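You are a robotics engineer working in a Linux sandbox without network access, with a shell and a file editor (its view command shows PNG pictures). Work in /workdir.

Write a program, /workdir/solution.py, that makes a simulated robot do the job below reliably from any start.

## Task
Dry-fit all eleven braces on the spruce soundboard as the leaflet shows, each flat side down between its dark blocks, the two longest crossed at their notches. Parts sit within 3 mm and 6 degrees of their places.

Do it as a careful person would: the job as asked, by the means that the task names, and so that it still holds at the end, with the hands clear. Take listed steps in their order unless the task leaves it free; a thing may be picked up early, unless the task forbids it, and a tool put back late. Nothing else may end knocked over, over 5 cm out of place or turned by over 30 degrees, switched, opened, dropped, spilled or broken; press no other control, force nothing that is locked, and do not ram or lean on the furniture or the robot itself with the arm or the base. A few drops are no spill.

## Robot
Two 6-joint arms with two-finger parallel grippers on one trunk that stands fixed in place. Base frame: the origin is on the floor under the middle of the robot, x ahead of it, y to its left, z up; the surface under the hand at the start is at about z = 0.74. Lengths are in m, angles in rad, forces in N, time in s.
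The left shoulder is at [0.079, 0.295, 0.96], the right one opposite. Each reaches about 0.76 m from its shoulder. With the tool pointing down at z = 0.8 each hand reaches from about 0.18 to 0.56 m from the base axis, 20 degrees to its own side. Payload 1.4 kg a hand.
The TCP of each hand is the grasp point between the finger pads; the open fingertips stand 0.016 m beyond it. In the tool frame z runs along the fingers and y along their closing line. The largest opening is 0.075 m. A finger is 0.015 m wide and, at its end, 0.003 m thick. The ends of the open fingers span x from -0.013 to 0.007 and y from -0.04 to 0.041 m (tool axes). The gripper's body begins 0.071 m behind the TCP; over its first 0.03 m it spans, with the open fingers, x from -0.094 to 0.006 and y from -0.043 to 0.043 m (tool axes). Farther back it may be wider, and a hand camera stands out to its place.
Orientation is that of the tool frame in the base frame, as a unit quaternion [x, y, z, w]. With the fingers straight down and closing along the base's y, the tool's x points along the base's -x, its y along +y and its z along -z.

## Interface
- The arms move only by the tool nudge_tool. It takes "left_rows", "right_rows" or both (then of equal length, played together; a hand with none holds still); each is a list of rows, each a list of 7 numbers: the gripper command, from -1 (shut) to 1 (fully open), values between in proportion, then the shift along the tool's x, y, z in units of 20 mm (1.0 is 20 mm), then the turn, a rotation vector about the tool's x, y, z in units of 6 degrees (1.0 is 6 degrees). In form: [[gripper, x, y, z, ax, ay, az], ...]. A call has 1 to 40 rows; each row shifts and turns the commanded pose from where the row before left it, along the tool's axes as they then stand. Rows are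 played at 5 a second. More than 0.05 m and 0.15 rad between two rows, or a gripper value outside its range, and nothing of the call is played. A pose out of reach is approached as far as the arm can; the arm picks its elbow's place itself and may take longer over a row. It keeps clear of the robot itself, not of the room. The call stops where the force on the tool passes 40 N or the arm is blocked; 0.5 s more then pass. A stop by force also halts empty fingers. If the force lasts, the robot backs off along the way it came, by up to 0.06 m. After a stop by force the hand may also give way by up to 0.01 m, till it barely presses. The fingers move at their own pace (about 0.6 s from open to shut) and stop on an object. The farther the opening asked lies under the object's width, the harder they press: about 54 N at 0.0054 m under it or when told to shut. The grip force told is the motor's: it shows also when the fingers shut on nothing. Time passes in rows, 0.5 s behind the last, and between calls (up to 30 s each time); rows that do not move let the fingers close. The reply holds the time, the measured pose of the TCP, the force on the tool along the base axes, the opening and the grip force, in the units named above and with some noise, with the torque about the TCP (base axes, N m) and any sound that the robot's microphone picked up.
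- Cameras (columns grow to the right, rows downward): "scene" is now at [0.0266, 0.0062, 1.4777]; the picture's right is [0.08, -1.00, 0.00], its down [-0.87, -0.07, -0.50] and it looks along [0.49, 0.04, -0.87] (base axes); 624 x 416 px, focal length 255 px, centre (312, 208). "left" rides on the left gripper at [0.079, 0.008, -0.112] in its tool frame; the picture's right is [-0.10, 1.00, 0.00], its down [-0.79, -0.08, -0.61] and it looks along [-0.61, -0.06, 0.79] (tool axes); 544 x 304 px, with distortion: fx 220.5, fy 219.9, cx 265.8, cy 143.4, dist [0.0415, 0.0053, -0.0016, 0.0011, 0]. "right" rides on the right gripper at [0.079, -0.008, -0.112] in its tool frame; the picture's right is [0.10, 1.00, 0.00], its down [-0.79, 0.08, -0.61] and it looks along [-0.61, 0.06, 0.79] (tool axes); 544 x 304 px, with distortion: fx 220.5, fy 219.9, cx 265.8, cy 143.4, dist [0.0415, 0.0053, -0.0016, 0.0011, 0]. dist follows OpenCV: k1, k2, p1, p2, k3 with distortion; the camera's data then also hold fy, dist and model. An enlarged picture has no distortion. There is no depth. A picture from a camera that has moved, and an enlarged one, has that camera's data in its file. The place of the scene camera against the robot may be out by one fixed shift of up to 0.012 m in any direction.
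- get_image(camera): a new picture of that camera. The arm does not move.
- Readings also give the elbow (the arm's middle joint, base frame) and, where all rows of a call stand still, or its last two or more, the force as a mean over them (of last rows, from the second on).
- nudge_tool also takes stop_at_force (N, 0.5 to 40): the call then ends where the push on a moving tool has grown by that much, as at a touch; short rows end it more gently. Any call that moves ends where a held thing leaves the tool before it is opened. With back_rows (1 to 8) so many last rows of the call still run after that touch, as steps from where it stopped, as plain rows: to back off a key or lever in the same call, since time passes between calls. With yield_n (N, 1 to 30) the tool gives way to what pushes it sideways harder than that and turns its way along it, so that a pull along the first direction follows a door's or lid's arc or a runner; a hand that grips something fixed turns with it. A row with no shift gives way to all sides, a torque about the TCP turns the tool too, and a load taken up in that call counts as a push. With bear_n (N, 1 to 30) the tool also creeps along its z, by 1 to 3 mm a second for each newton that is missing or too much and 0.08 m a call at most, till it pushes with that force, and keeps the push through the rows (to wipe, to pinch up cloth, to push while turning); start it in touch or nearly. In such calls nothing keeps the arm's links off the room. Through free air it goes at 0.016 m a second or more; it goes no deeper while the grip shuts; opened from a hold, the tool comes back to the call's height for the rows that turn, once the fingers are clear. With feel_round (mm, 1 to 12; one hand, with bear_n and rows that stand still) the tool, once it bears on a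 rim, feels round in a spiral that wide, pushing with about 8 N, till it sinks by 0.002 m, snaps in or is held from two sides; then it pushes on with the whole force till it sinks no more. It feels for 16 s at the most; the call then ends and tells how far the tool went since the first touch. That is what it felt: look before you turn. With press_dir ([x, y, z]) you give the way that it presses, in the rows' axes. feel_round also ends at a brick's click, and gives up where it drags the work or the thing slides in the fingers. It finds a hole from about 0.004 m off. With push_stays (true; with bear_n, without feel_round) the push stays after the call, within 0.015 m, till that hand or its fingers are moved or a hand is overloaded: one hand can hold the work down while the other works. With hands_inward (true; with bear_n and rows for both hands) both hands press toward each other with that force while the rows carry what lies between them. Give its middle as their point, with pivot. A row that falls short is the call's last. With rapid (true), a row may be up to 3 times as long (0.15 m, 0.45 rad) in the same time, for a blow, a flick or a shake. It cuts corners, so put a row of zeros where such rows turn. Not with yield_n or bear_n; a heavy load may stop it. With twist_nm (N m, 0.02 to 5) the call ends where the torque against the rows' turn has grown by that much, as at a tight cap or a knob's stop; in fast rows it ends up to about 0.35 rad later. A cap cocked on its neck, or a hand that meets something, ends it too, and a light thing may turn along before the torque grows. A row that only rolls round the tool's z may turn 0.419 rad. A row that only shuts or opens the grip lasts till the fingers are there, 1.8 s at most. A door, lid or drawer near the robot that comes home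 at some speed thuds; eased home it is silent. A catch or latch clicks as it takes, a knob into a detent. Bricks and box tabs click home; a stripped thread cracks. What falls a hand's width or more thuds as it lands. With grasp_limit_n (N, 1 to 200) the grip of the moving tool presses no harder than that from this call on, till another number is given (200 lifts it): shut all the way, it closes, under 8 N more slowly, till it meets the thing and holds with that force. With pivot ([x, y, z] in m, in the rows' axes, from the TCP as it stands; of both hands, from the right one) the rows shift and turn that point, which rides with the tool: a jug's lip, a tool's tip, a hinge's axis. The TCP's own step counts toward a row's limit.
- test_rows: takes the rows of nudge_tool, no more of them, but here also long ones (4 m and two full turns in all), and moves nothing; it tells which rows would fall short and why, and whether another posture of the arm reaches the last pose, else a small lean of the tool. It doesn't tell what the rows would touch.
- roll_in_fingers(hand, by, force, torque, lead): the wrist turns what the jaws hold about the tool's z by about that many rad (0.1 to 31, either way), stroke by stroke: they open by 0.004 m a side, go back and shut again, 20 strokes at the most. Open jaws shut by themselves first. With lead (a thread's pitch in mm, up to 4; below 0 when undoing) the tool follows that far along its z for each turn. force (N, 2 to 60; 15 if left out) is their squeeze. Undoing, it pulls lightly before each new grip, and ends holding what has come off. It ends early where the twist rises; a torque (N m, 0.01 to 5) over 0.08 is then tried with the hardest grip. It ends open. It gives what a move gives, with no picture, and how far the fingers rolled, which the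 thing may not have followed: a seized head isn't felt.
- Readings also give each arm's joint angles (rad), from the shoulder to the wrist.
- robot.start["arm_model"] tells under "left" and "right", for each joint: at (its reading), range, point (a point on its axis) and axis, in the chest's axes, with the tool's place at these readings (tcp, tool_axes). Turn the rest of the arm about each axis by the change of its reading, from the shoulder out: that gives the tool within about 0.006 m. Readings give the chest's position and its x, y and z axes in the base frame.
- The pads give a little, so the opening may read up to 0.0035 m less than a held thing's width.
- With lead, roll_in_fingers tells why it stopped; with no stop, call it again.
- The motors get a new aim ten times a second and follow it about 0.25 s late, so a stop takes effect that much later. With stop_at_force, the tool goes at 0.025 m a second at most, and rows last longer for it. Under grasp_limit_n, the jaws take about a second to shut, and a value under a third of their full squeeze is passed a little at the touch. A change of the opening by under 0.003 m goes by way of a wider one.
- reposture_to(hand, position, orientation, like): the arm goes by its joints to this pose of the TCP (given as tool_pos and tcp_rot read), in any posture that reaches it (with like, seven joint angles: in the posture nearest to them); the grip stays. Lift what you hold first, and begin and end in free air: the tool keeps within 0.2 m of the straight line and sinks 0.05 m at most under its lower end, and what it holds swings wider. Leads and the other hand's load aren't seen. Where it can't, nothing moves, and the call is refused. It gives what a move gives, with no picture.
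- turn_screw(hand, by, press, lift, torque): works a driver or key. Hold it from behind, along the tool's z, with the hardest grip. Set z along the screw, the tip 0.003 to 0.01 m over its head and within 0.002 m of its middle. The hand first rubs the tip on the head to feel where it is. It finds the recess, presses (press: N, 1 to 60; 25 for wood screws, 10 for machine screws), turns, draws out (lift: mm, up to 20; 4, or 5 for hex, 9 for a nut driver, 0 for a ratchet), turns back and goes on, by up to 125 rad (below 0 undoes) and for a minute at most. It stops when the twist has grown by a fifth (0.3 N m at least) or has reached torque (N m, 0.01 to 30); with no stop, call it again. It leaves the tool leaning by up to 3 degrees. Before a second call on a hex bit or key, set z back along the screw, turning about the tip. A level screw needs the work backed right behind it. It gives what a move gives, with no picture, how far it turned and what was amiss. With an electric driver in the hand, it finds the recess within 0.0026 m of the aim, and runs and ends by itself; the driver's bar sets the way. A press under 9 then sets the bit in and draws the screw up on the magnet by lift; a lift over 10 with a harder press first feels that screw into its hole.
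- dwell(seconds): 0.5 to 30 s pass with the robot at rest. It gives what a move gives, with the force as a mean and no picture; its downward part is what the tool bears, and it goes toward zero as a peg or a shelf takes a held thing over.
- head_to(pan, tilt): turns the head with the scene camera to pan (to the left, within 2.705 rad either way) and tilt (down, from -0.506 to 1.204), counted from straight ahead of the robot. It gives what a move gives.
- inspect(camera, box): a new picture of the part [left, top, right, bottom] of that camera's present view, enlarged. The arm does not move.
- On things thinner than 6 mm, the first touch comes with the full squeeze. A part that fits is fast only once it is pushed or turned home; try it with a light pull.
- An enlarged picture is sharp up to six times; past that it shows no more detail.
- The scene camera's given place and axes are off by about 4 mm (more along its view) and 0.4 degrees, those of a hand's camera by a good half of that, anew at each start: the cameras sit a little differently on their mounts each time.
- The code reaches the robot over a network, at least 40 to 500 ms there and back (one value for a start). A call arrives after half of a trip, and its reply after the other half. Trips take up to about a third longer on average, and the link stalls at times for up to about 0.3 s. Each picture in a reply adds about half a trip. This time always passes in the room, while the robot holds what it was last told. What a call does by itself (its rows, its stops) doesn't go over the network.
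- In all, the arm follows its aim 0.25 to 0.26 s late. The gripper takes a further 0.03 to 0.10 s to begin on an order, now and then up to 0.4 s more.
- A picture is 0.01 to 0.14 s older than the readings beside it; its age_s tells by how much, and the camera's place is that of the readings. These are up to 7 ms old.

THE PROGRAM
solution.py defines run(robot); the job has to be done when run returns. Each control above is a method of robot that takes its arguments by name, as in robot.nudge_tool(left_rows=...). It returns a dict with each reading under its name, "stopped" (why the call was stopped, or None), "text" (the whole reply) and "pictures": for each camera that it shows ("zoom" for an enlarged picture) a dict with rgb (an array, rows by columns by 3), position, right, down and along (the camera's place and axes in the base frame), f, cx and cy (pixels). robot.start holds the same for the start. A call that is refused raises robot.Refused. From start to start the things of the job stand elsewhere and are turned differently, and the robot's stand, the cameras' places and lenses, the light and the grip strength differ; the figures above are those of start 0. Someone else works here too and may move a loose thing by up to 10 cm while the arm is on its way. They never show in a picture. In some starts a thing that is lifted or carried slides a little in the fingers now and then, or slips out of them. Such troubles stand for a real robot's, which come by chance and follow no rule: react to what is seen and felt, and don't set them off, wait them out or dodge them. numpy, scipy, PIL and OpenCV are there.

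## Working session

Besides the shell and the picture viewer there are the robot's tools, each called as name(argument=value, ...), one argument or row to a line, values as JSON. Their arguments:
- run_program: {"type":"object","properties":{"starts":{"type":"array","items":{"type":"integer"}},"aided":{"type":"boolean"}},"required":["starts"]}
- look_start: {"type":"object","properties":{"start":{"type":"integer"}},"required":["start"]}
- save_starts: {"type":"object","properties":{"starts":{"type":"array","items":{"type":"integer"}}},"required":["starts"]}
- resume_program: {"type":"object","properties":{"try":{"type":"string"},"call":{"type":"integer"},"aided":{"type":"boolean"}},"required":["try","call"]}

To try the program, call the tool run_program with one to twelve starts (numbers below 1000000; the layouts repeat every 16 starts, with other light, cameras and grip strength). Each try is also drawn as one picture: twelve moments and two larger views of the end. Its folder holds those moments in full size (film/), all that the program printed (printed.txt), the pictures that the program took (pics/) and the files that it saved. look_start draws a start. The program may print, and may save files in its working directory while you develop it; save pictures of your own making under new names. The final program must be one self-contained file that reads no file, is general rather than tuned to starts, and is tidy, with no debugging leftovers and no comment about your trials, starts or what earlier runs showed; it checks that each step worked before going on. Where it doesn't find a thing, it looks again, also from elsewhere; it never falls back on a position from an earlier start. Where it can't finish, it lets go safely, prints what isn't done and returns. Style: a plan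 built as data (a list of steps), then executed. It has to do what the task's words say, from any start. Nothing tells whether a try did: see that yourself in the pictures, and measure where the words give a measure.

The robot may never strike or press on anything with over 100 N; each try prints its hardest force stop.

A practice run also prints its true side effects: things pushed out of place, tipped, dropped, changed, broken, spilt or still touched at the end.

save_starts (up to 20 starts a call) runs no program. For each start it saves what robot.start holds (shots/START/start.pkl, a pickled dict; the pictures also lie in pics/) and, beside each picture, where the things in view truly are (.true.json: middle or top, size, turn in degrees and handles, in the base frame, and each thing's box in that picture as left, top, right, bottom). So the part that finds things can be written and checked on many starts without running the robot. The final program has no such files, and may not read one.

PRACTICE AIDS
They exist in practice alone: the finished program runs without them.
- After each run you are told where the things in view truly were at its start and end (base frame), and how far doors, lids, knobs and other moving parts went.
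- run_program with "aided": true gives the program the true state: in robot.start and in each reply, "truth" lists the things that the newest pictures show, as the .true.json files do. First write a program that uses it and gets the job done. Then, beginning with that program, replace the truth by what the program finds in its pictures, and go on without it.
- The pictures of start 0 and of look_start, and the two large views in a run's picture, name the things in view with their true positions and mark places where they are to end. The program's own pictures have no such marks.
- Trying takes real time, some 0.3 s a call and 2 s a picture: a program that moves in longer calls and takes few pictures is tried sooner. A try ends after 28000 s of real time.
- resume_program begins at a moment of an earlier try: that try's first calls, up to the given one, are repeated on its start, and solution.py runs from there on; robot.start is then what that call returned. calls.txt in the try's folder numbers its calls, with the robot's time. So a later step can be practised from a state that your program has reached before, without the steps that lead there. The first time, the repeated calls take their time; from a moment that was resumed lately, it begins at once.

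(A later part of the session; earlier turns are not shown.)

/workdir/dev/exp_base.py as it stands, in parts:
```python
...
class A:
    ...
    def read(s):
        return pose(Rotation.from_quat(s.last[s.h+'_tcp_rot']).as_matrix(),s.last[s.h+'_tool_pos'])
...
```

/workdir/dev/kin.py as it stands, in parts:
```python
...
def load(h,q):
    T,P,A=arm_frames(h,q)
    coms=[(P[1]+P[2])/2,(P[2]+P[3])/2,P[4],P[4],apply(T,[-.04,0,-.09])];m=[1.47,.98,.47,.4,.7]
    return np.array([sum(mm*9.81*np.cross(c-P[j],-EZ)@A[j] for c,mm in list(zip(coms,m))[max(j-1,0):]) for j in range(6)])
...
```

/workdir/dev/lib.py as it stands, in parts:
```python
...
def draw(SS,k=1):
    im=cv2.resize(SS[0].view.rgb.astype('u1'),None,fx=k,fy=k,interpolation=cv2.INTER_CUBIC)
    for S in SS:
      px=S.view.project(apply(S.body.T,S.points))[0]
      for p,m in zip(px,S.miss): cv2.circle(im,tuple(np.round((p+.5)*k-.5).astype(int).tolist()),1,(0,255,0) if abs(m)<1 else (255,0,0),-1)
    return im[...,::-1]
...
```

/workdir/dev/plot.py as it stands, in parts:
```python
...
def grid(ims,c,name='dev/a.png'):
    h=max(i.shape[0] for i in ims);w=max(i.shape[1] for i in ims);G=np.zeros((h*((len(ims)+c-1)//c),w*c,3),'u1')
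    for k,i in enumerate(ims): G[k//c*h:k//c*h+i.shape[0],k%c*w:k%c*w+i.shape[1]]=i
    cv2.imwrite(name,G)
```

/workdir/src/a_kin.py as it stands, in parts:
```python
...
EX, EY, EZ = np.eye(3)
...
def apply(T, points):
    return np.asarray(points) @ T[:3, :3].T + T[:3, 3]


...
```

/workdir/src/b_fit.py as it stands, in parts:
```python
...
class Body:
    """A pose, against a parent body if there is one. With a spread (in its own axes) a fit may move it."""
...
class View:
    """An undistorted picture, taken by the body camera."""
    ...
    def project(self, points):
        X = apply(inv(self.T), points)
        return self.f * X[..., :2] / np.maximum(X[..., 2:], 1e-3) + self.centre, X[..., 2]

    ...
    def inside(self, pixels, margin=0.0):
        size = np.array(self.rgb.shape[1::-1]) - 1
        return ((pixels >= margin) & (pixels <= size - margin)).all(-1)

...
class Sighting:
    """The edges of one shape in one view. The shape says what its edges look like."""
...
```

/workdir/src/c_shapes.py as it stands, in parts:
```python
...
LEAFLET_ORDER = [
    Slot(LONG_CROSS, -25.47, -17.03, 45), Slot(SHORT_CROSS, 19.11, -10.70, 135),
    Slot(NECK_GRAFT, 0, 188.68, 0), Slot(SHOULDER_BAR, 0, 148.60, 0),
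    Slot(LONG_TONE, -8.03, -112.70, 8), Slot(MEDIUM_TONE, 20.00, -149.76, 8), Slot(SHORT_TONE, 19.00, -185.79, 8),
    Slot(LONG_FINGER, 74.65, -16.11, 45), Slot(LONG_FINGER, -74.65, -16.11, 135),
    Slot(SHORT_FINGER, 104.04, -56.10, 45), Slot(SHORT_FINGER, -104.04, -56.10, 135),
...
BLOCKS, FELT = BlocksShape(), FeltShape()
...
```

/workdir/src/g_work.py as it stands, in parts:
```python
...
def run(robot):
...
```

```bash
cd /workdir && cat runs/011_start0/log.txt | cut -c1-500; cat runs/011_start9/log.txt | cut -c1-200 | head -90
```

```text
   1    1 TEXT reposture_to 
   2    2 TEXT reposture_to 
   5    9 TEXT nudge_tool left joints allow a turn about the tool's z of: [2.094, -2.094]
   7   17 TEXT nudge_tool right joints allow a turn about the tool's z of: [2.094, -2.094]
  16   18 survey ........... board [ 410.4   43.8] missing []
  17   33 TEXT nudge_tool left joints allow a turn about the tool's z of: [0.349, -3.84]
  43  106 calib left 11 [ 0.4  0.8  0.3  3.1  2.   1.5]
  44  116 TEXT nudge_tool right joints allow a turn about the tool's z of: [0.349, -3.84]
  57  152 TEXT nudge_tool right hand out of reach, approached as far as the arm can: row 32 (row 32: the arm would meet the robot's body; short by 0.004 m and 0.052 rad) | right joints allow a turn about the tool's z of: [2.269, 0.0]
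  57  152 SETBACK the right arm did not get there: it fell short
  57  152 calib right 6 [ 0.4  0.4  0.3  1.2  1.5  1.2]
   1    1 TEXT reposture_to 
   2    2 TEXT reposture_to 
   5   11 TEXT nudge_tool left joints allow a turn about the tool's z of: [2.094, -2.094]
   7   16 TEXT nudge_tool right joints allow a turn about the tool's z of: [2.094, -2.094]
  16   17 survey ........... board [412.2 -54.7] missing []
  17   35 TEXT nudge_tool left joints allow a turn about the tool's z of: [0.175, -3.84]
  44  118 calib left 11 [ 0.6  0.3  0.4  1.4  2.5  1.2]
  45  128 TEXT nudge_tool right joints allow a turn about the tool's z of: [0.524, -3.665]
  71  205 calib right 12 [ 0.3  0.4  0.3  1.7  0.9  0.9]
  71  205 == PICK long cross brace L+0/-0 q0 roll0 c0.0 [ 408.6  235.7  750.2]
  75  211   examine 224/226 212/215 180/181 like ['0.79', '0.79'] moved [-0.6  0.6  0.1 -1.6 -1.7] roll 1 drift [-1.6  0.9  0.2] 
  78  225   close: off [-0.4  1.7 -0.8 -1.6 -1.9 -2.3] gap 7.1 of 8.0 F 28.7
  79  228 == INSERT
  82  235   inhand 65/65 75/75 493/496 292/304 0.56 0.60 slid [ 0.2 -0.   0.7  1.4  0.5] ends [ 3.2 -6.5 -1.3 46.7 46. ]
  83  241   settle ends [-0.7  0.5  0.5  9.6  9. ] F [-0.1, -0.3, -0.3]
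  85  241   inhand 59/63 70/75 331/336 314/329 0.54 0.56 slid [ 0.6 -0.3 -0.  -0.9 -0.2] ends [-0.4 -0.5 -0.5  9.7  9.8]
  86  248   creep ends [-1.7 -0.4 -1.4 -0.   0.3] F [0.6, -0.8, 1.1]
  88  248   inhand 62/65 75/75 319/320 291/303 0.54 0.61 slid [-2.4  0.3 -0.2  0.8 -1.5] ends [-2.4  0.  -0.2 -0.3 -2. ]
  89  252   creep ends [-0.6 -0.2 -0.4 -0.4 -1.4] F [-1.8, 2.6, 0.3]
  91  252   inhand 65/65 71/75 325/329 295/307 0.56 0.55 slid [ 2.3 -0.3  0.3 -0.5  1.6] ends [ 0.6 -0.5 -0.9 -0.2  0.5]
  96  259   examine 160/176 68/76 430/439 like ['0.69', '0.54'] moved [ 0.1 -0.3  0.9 -1.1 -0.8] roll 1 drift [-1.2 -1.8 -0.2] SEAT [ 0.7 -0.7  0.  -1.3 -0.3]
 107  273 survey X.......... board [ 0. -0.  0.] missing []
 107  273 == PICK short cross brace R+0/-0 q0 roll0 c0.0 [ 423.3 -324.1  750.1]
 110  285   examine 227/227 167/180 359/363 like ['0.86', '0.75'] moved [-0.2 -0.3 -0.5 -0.2  0.2] roll 1 drift [-0.3  0.1  0.1] 
 113  298   close: off [-0.2 -0.5 -0.9 -1.6 -3.4  1.6] gap 7.1 of 8.0 F 33.0
 114  300 == INSERT
 117  306   inhand 59/62 137/147 376/381 309/311 0.55 0.70 slid [ 1.  -0.2  0.1  1.8 -1.1] ends [-1.2 -3.5 -1.9 45.5 43.4]
 118  312   settle ends [  1.9   0.9   1.6  18.3  18.9] F [-1.9, -0.9, 0.3]
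 120  312   inhand 52/60 136/148 294/299 417/422 0.54 0.68 slid [ 0.6 -0.1  0.8 -0.7  2.7] ends [  1.6   1.2   2.2  18.4  22.2]
 121  320   creep ends [-0.9 -0.4 -1.2  1.6  1.1] F [1.7, 0.8, 2.2]
 123  320   inhand 54/60 121/150 264/269 411/420 0.52 0.62 slid [ 0.1 -0.2  1.1 -1.5  3.8] ends [-0.  -0.1  0.7 -0.9  4.5]
 124  326   creep ends [-0.7  0.1  0.6 -0.1  3.7] F [1.9, 0.9, 0.8]
 126  326   inhand 54/59 133/147 264/273 419/427 0.53 0.69 slid [-0.9 -0.7  0.8 -1.   2.1] ends [-0.5 -0.8  1.2 -1.5  6.1]
 127  330   creep ends [ 0.6  0.   1.2 -1.   5.7] F [-0.6, -1.9, 1.7]
 129  330   inhand 54/59 132/145 266/269 413/421 0.53 0.69 slid [-0.2 -0.3  0.3  0.1  0.1] ends [ 0.1 -1.   1.1 -1.1  5.7]
 130  334   creep ends [-0.1 -0.5  0.4 -0.2  5.1] F [1.1, -1.4, 1.5]
 132  334   inhand 54/61 127/145 268/271 414/422 0.52 0.69 slid [-0.2  0.1 -0.  -0.3  0. ] ends [-0.2 -0.   0.7 -0.6  5. ]
 133  338   creep ends [-0.1  0.2  0.4 -0.4  4.6] F [1.1, -0.3, 2.2]
 135  338   inhand 54/60 130/145 265/269 416/424 0.53 0.69 slid [-0.   0.1  0.1  0.6 -0.1] ends [-0.3 -0.1  0.6  0.2  4.5]
 136  342   creep ends [-0.3 -0.5  0.8  0.4  4.3] F [1.1, 0.1, 1.8]
 138  342   inhand 52/60 126/145 265/269 416/424 0.52 0.69 slid [ 0.1 -0.2  0.  -1.2  0.8] ends [-0.1 -0.2  0.8 -0.7  5.1]
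 139  346   creep ends [-0.3 -0.   0.4  0.3  4. ] F [0.7, -1.4, 1.3]
 144  352   examine 184/205 179/191 437/449 like ['0.73', '0.68'] moved [-0.1  0.2 -0.2 -2.2  0.2] roll -0 drift [-0.3  1.  -0.2] SEAT [-0.4  0.1  0.2 -1.9  4.2]
 154  363 survey X.......... board [ 0.   0.  -0.1] missing []
 154  363 == PICK short cross brace R+0/-0 q0 roll0 c0.0 [431.4 -65.8 760.8]
 157  378   examine 166/173 186/206 507/530 like ['0.77', '0.67'] moved [ 0.5 -0.4  0.4 -0.6  1.4] roll -0 drift [-0.2  0.5  0.2] SEAT [ 0.2 -0.8  1.  -3.5  6. ]
 160  392   close: off [ 1.4 -0.6 -0.5  1.7  3.9 -2.8] gap 7.1 of 8.0 F 31.0
 161  394 == INSERT
 164  396   inhand 57/62 144/149 317/320 385/391 0.52 0.71 slid [ 2.7 -0.4  1.   2.5 -3.4] ends [  1.7   2.8   3.5  30.5  28.9]
 165  402   settle ends [  0.9   1.2   2.   18.5  19.4] F [-2.8, -0.9, 0.3]
 167  402   inhand 59/63 144/148 298/302 420/427 0.54 0.70 slid [ 0.1  0.4 -0.2  0.3 -0.8] ends [  0.1   1.4   0.8  19.7  19. ]
 168  410   creep ends [-1.4 -0.3 -1.5  2.2  2.1] F [2.9, 0.8, 0.2]
 170  410   inhand 60/63 145/156 284/287 418/429 0.56 0.65 slid [-2.3 -0.   0.2 -1.1 -0.1] ends [-1.8  0.2  0.6 -0.   1.5]
 175  417   examine 176/195 179/185 418/424 like ['0.73', '0.73'] moved [-0.2 -0.2 -0.1 -0.7 -0.4] roll -1 drift [ 0.2  0.6 -0. ] SEAT [-2.  -0.   0.5 -0.7  1.1]
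 185  428 survey XX......... board [ 0.  0.  0.] missing []
 185  428 == PICK flat neck graft R+0/27 q0 roll0 c0.2 [ 277.3 -457.5  748.4]
 188  441   examine 118/120 126/132 0/0 like ['0.81', '0.83'] moved [ 0.3  0.3  1.   0.5  1.7] roll 2 drift [ 0.1 -0.1 -0.1] 
 191  455   close: off [ 1.1 -1.3 -0.   2.2 -3.4 -4.9] gap 13.9 of 15.0 F 24.7
 192  457 == INSERT
 196  468   inhand 71/74 30/30 227/237 91/99 0.78 0.57 slid [ 1.7  0.2  0.7 -0.9  0.7] ends [-1.4  3.4  2.1 47.4 47.6]
 197  474   settle ends [ 2.   1.6  1.8  4.6  5. ] F [-0.2, 0.4, 0.4]
 199  474   inhand 71/75 26/29 185/197 106/114 0.76 0.54 slid [-0.   0.1 -0.1  0.1 -0.2] ends [ 1.1  1.4  1.6  4.6  4.7]
 200  480   creep ends [-0.2  0.1  0.5  1.6  1.2] F [0.3, 0.6, -0.3]
 202  480   inhand 64/75 23/28 154/170 107/111 0.69 0.48 slid [-0.7  0.2 -0.1 -1.   0.7] ends [-0.  -0.4 -0.2  0.5  1.8]
 207  488   examine 116/129 28/36 257/277 like ['0.78', '0.53'] moved [-2.1  0.1 -0.3 -0.4 -2.1] roll -1 drift [-0.1 -0.3 -0.1] SEAT [-2.1 -0.3 -0.5  0.  -0.4]
 218  502 survey X.......... board [ 0.  0. -0.] missing []
 218  502 == PICK flat neck graft L+3/-0 q0 roll0 c0.0 [ 416.3  134.4  760. ]
 221  515   examine 117/119 68/85 294/308 like ['0.75', '0.58'] moved [-0.5 -0.1  0.  -0.2 -2. ] roll 1 drift [-0.7  1.  -0.2] SEAT [-3.5 -0.2 -0.7  1.2 -3.3]
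 224  528   close: off [-0.  -0.5 -1.9 -0.7 -4.5  0.1] gap 14.3 of 15.0 F 24.5
 225  531 == INSERT
 228  533   inhand 67/68 43/47 254/271 200/213 0.77 0.66 slid [ 3.9  0.4  0.8 -0.8  3.9] ends [  3.9   1.8   1.5  36.6  40.8]
 229  539   settle ends [ 1.5 -1.1 -0.8  7.1  8. ] F [0.1, 0.2, -0.4]
 231  539   inhand 69/69 41/42 202/227 184/190 0.74 0.63 slid [-0.  -0.8 -0.5  0.3 -0.1] ends [ 1.4 -2.3 -1.7  7.6  7.9]
 232  545   creep ends [-0.6 -0.4 -0.6  0.9  0.4] F [0.8, 0.4, 1.0]
 234  545   inhand 68/70 39/42 190/213 183/192 0.75 0.62 slid [-0.4  0.7  0.3  1.8 -3.1] ends [-0.7  0.3 -0.   2.1 -3. ]
 235  551   creep ends [-1.  -1.3 -0.7  0.6 -0.4] F [-2.9, 0.5, 0.0]
 237  551   inhand 65/70 43/47 184/207 184/193 0.75 0.64 slid [-0.   0.1 -0.1  1.2 -1.5] ends [-0.6  0.3  0.1  1.9 -1.9]
 242  558   examine 110/122 55/58 285/303 like ['0.74', '0.62'] moved [-1.7  0.1  0.2  0.3 -2. ] roll -0 drift [-0.8  0.4 -0.3] SEAT [-2.3  0.5  0.3  2.2 -3.8]
 252  568 survey .X......... board [ 0. -0. -0.] missing []
 252  568 == PICK flat neck graft L+3/-0 q0 roll0 c0.0 [ 416.4  133.7  759.1]
 255  582   examine 96/105 77/83 304/321 like ['0.72', '0.67'] moved [-0.1 -0.2  0.1 -0.8 -0.9] roll -0 drift [-0.6  0.7 -0.1] SEAT [-3.1  0.6  0.   1.4 -4.7]
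 258  595   close: off [-1.5  0.9 -2.4  1.7 -6.4 -2.9] gap 13.9 of 15.0 F 24.4
 259  598 == INSERT
 262  599   inhand 70/70 43/47 253/262 192/211 0.80 0.58 slid [ 2.9 -0.3  0.6 -1.1  5.6] ends [  1.3   2.3   2.6  40.4  45.3]
 263  606   settle ends [ 0.2 -1.1 -1.   8.   8.3] F [0.7, -0.8, -0.4]
 265  606   inhand 71/71 41/41 201/223 188/196 0.74 0.64 slid [ 0.  -0.4 -0.4  0.1 -0. ] ends [ 0.8 -1.2 -1.4  7.2  7.7]
 266  612   creep ends [ 0.2 -0.3  0.1  0.6  0.5] F [0.4, -0.4, 1.4]
 268  612   inhand 66/69 40/41 193/216 182/191 0.75 0.58 slid [-0.7  0.5  0.5  1.2 -4. ] ends [-0.9 -0.   0.2  2.  -3.5]
 269  618   creep ends [-0.9  0.5  0.1  1.9  0.4] F [0.2, 0.1, 0.8]
 271  618   inhand 63/70 38/44 188/209 184/194 0.72 0.55 slid [-0.4  0.3  0.   0.4 -4.2] ends [-1.2  0.3  0.   2.2 -3.8]
```

```bash
cd /workdir && cat >> dev/lib.py <<'E'
def looks(run):
    out=[]
    with open(glob.glob('runs/%s/looks.pkl'%run.replace('_','_start'))[0],'rb') as f:
        try:
            while 1: out.append(pickle.load(f))
        except (EOFError,pickle.UnpicklingError): return out
SH={s.shape.name:s.shape for s in LEAFLET_ORDER};SH['blocks']=BLOCKS
def view_of(d):
    v=View(dict(rgb=cv2.imdecode(d['jpg'],1)[...,::-1],f=d['f'],cx=d['centre'][0]+.5,cy=d['centre'][1]+.5),Body(d['T']));v.hidden=cv2.imdecode(d['hidden'],0);SS=[]
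    for n,T,p,m in d['S']:
        s=Sighting(v,SH[n],Body(T));s.points,s.miss=p,m;SS.append(s)
    return v,SS
def show(d,k=1):
    v,SS=view_of(d);im=draw(SS,k).copy();c,_=cv2.findContours(cv2.resize(v.hidden,im.shape[1::-1],interpolation=0),cv2.RETR_LIST,cv2.CHAIN_APPROX_NONE);cv2.drawContours(im,c,-1,(255,255,0),1);return im
E
cat > dev/v.py <<'E'
exec(open('dev/lib.py').read())
L=looks(sys.argv[1]);k=float(sys.argv[2]);ims=[]
for c in map(int,sys.argv[3:]):
    l=min(L,key=lambda l:abs(l['call']-c));ims+=[show(d,k) for d in l['views']]
grid(ims,1 if ims[0].shape[1]>1000 else 2)
E
python3 dev/v.py 011_9 1.5 88 144 221
```

```text
(no output)
```

View /workdir/dev/a.png

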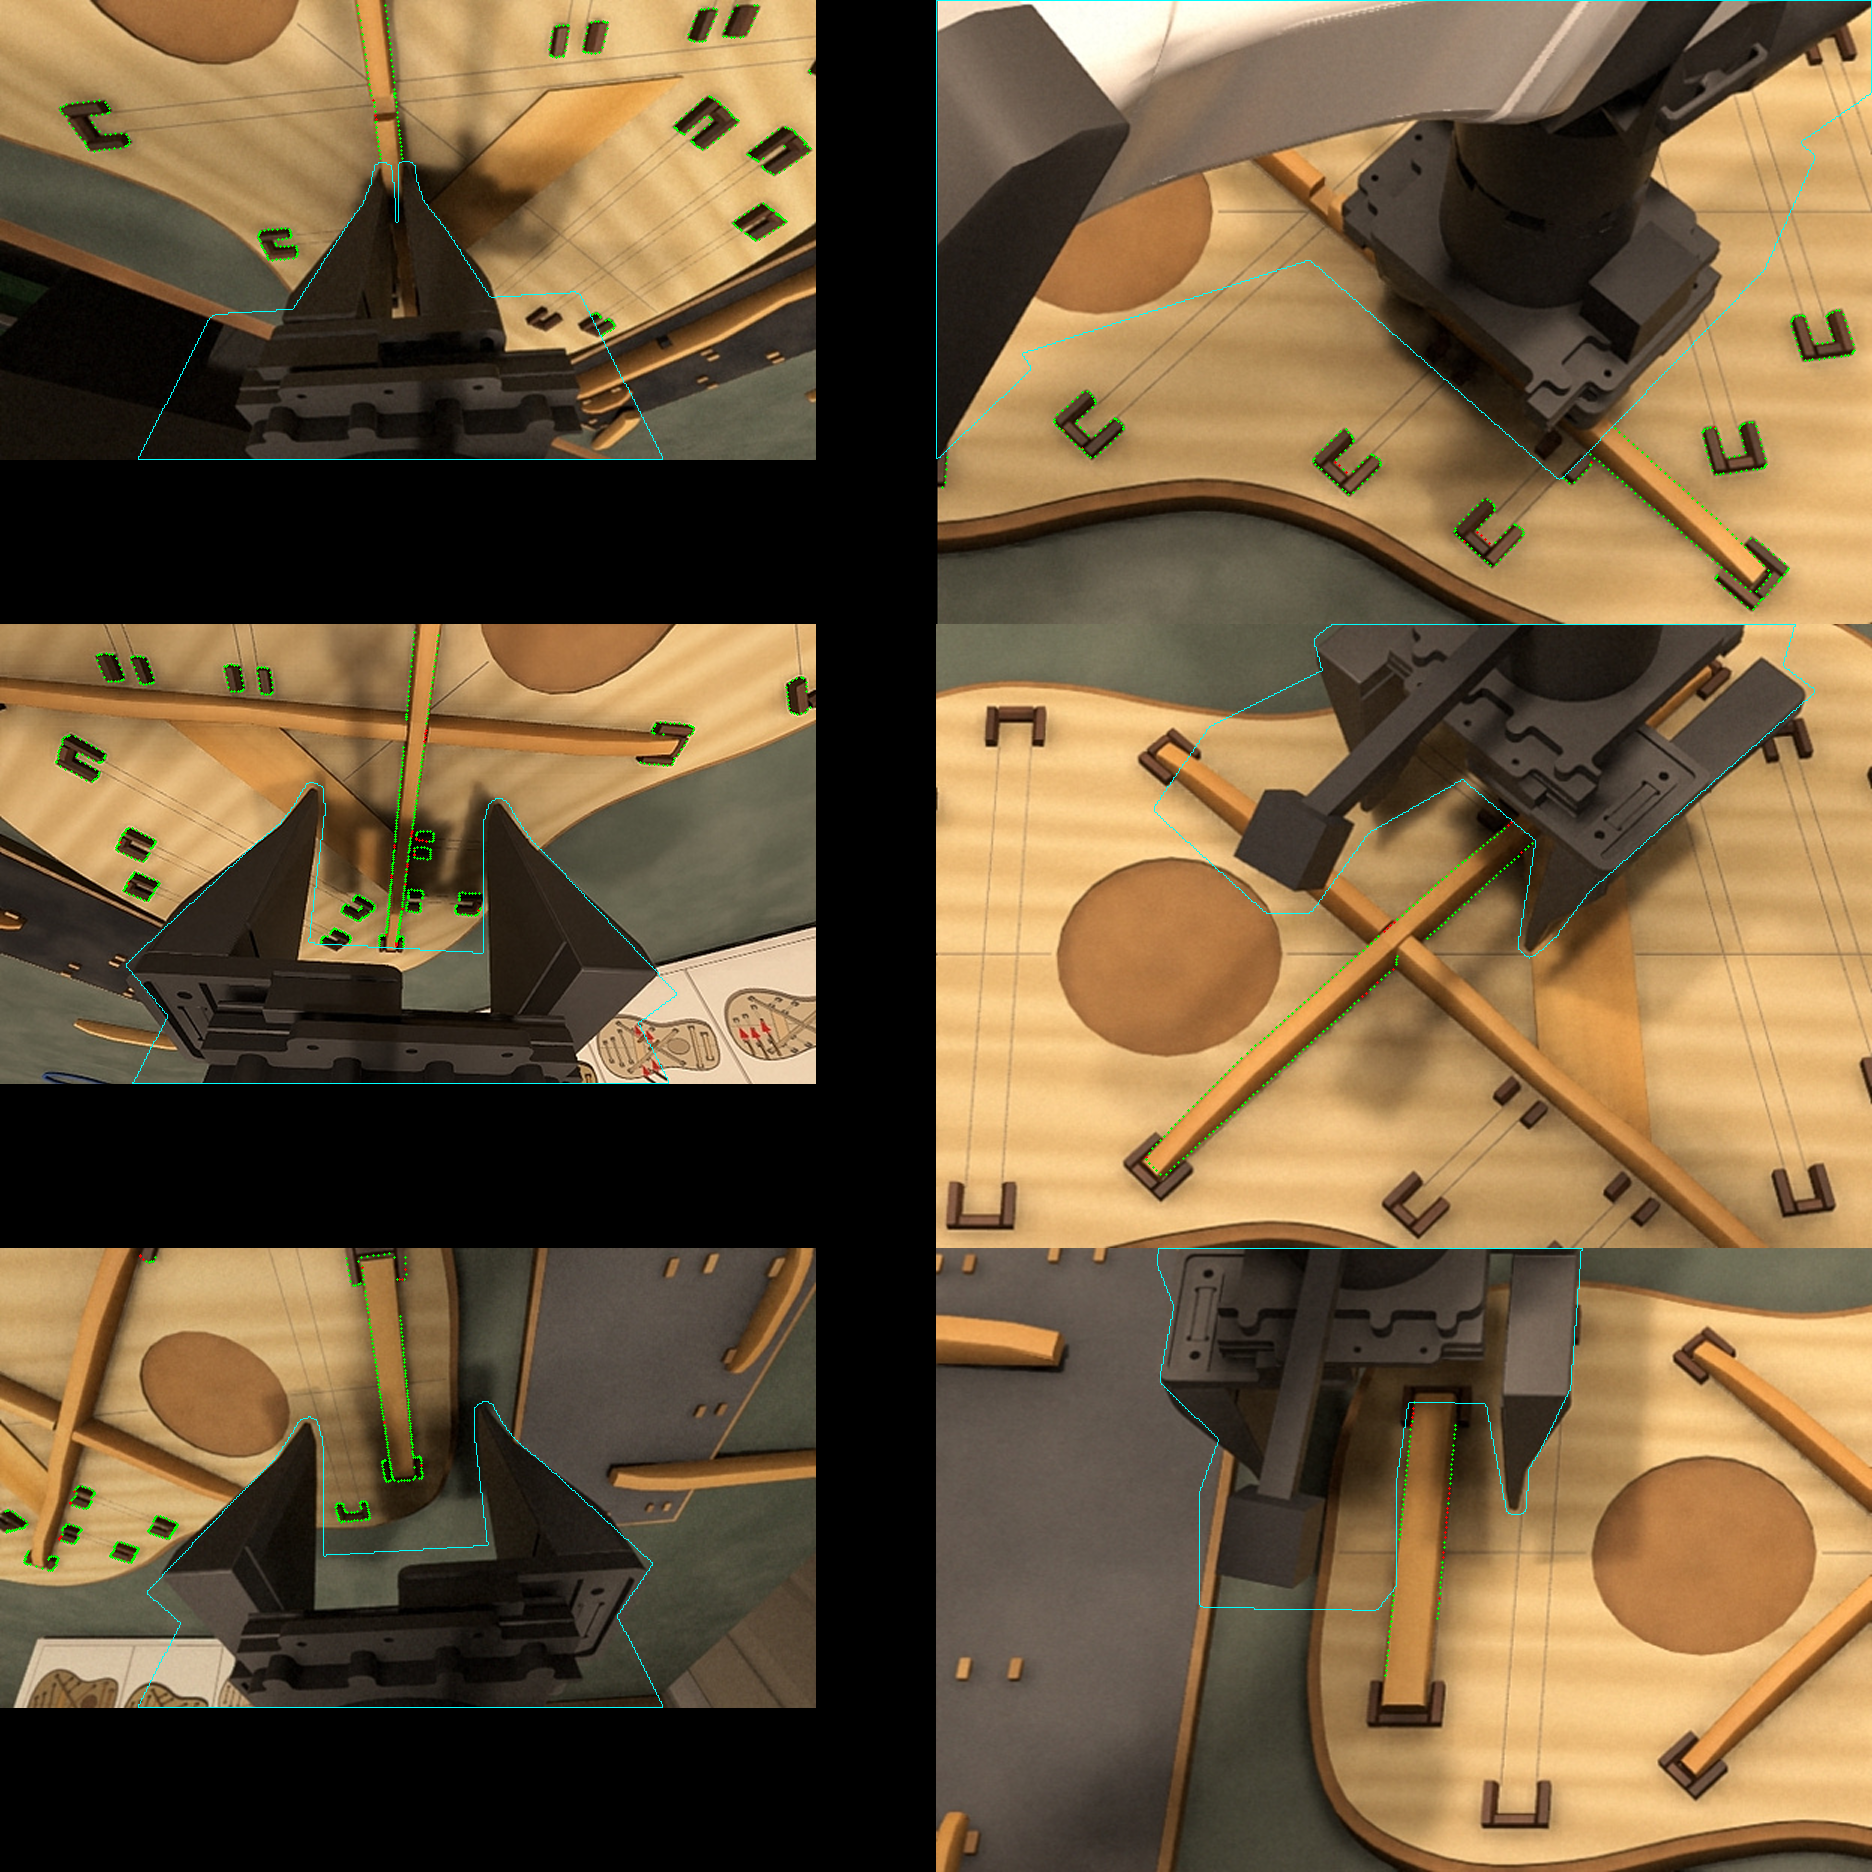

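```bash
cd /workdir && grep -n -B3 -A1 "REFUSED" runs/011_start9/log.txt | cut -c1-200; cat > dev/t10.py <<'E'
exec(open('dev/lib.py').read())
L=looks('011_9');ims=[]
for l in L:
    if l['call'] in (123,126,138,144,154,170,175,185,218):
        print(l['call'],[(t['name'][:7],t['centre'],t.get('foot_top_z'),t['tilt']) for t in l['truth'] if 'cross' in t['name'] or 'graft' in t['name']])
    if l['call'] in (144,175,218,221):
      for d in l['views']:
        v,SS=view_of(d)
        for k in ((1,) if l['call']<200 else (1,2) if l['call']==218 else (2,)):
          sl=LEAFLET_ORDER[k]
          for e in apply(l['board']@sl.local,sl.shape.ends):
            p=v.project(e+.003*EZ)[0]
            if v.inside(p): ims.append(cv2.resize(cv2.getRectSubPix(v.rgb.astype('u1')[...,::-1].copy(),(50,50),tuple(np.round(p).tolist())),None,fx=5,fy=5,interpolation=cv2.INTER_CUBIC))
grid(ims,6)
E
python3 dev/t10.py
```

```text
143- 393  857   inhand 56/68 62/67 264/309 207/219 0.53 0.59 slid [ 4.1  4.  -2.  -1.5  4.4] ends [  2.6   4.6   0.9  42.7  44.6]
144- 394  864   settle ends [ 3.9  3.1 -9.  -0.4  1.5] F [1.6, 0.0, 5.5]
145- 396  864   inhand 16/64 12/89 201/236 186/202 0.22 0.17 slid [  6.   15.3 -13.   -7.2   9.3] ends [  7.4  10.7 -14.8  -3.2   6.9]
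146: 397  864 REFUSED nudge_tool row 22 steps farther than a row can; nothing moved
147- 397  864 SETBACK the left arm did not get there: row 22 steps farther than a row can; nothing moved
123 [('long cr', [0.38, -0.067, 0.768], [0.76, 0.776], 0), ('short c', [0.425, -0.061, 0.768], [0.76, 0.776], 1), ('flat ne', [0.272, -0.454, 0.753], [0.74, 0.765], 9)]
126 [('long cr', [0.38, -0.067, 0.768], [0.76, 0.776], 0), ('short c', [0.424, -0.061, 0.768], [0.76, 0.776], 1), ('flat ne', [0.272, -0.454, 0.753], [0.74, 0.765], 9)]
138 [('long cr', [0.379, -0.067, 0.768], [0.76, 0.776], 0), ('short c', [0.424, -0.06, 0.768], [0.76, 0.776], 1), ('flat ne', [0.272, -0.454, 0.753], [0.74, 0.765], 9)]
144 [('long cr', [0.379, -0.067, 0.768], [0.76, 0.776], 0), ('short c', [0.424, -0.06, 0.768], [0.76, 0.776], 0), ('flat ne', [0.272, -0.454, 0.753], [0.74, 0.765], 9)]
154 [('long cr', [0.379, -0.067, 0.768], [0.76, 0.776], 0), ('short c', [0.424, -0.06, 0.768], [0.76, 0.776], 0), ('flat ne', [0.272, -0.454, 0.753], [0.74, 0.765], 9)]
170 [('long cr', [0.38, -0.068, 0.768], [0.76, 0.776], 0), ('short c', [0.424, -0.061, 0.768], [0.76, 0.777], 1), ('flat ne', [0.272, -0.454, 0.753], [0.74, 0.765], 9)]
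175 [('long cr', [0.38, -0.068, 0.768], [0.76, 0.776], 0), ('short c', [0.424, -0.061, 0.768], [0.76, 0.776], 0), ('flat ne', [0.272, -0.454, 0.753], [0.74, 0.765], 9)]
185 [('long cr', [0.38, -0.068, 0.768], [0.76, 0.776], 0), ('short c', [0.424, -0.061, 0.768], [0.76, 0.776], 0), ('flat ne', [0.272, -0.454, 0.753], [0.74, 0.765], 9)]
218 [('long cr', [0.38, -0.068, 0.768], [0.76, 0.776], 0), ('short c', [0.424, -0.061, 0.768], [0.76, 0.776], 0), ('flat ne', [0.406, 0.139, 0.764], [0.76, 0.769], 0)]
```

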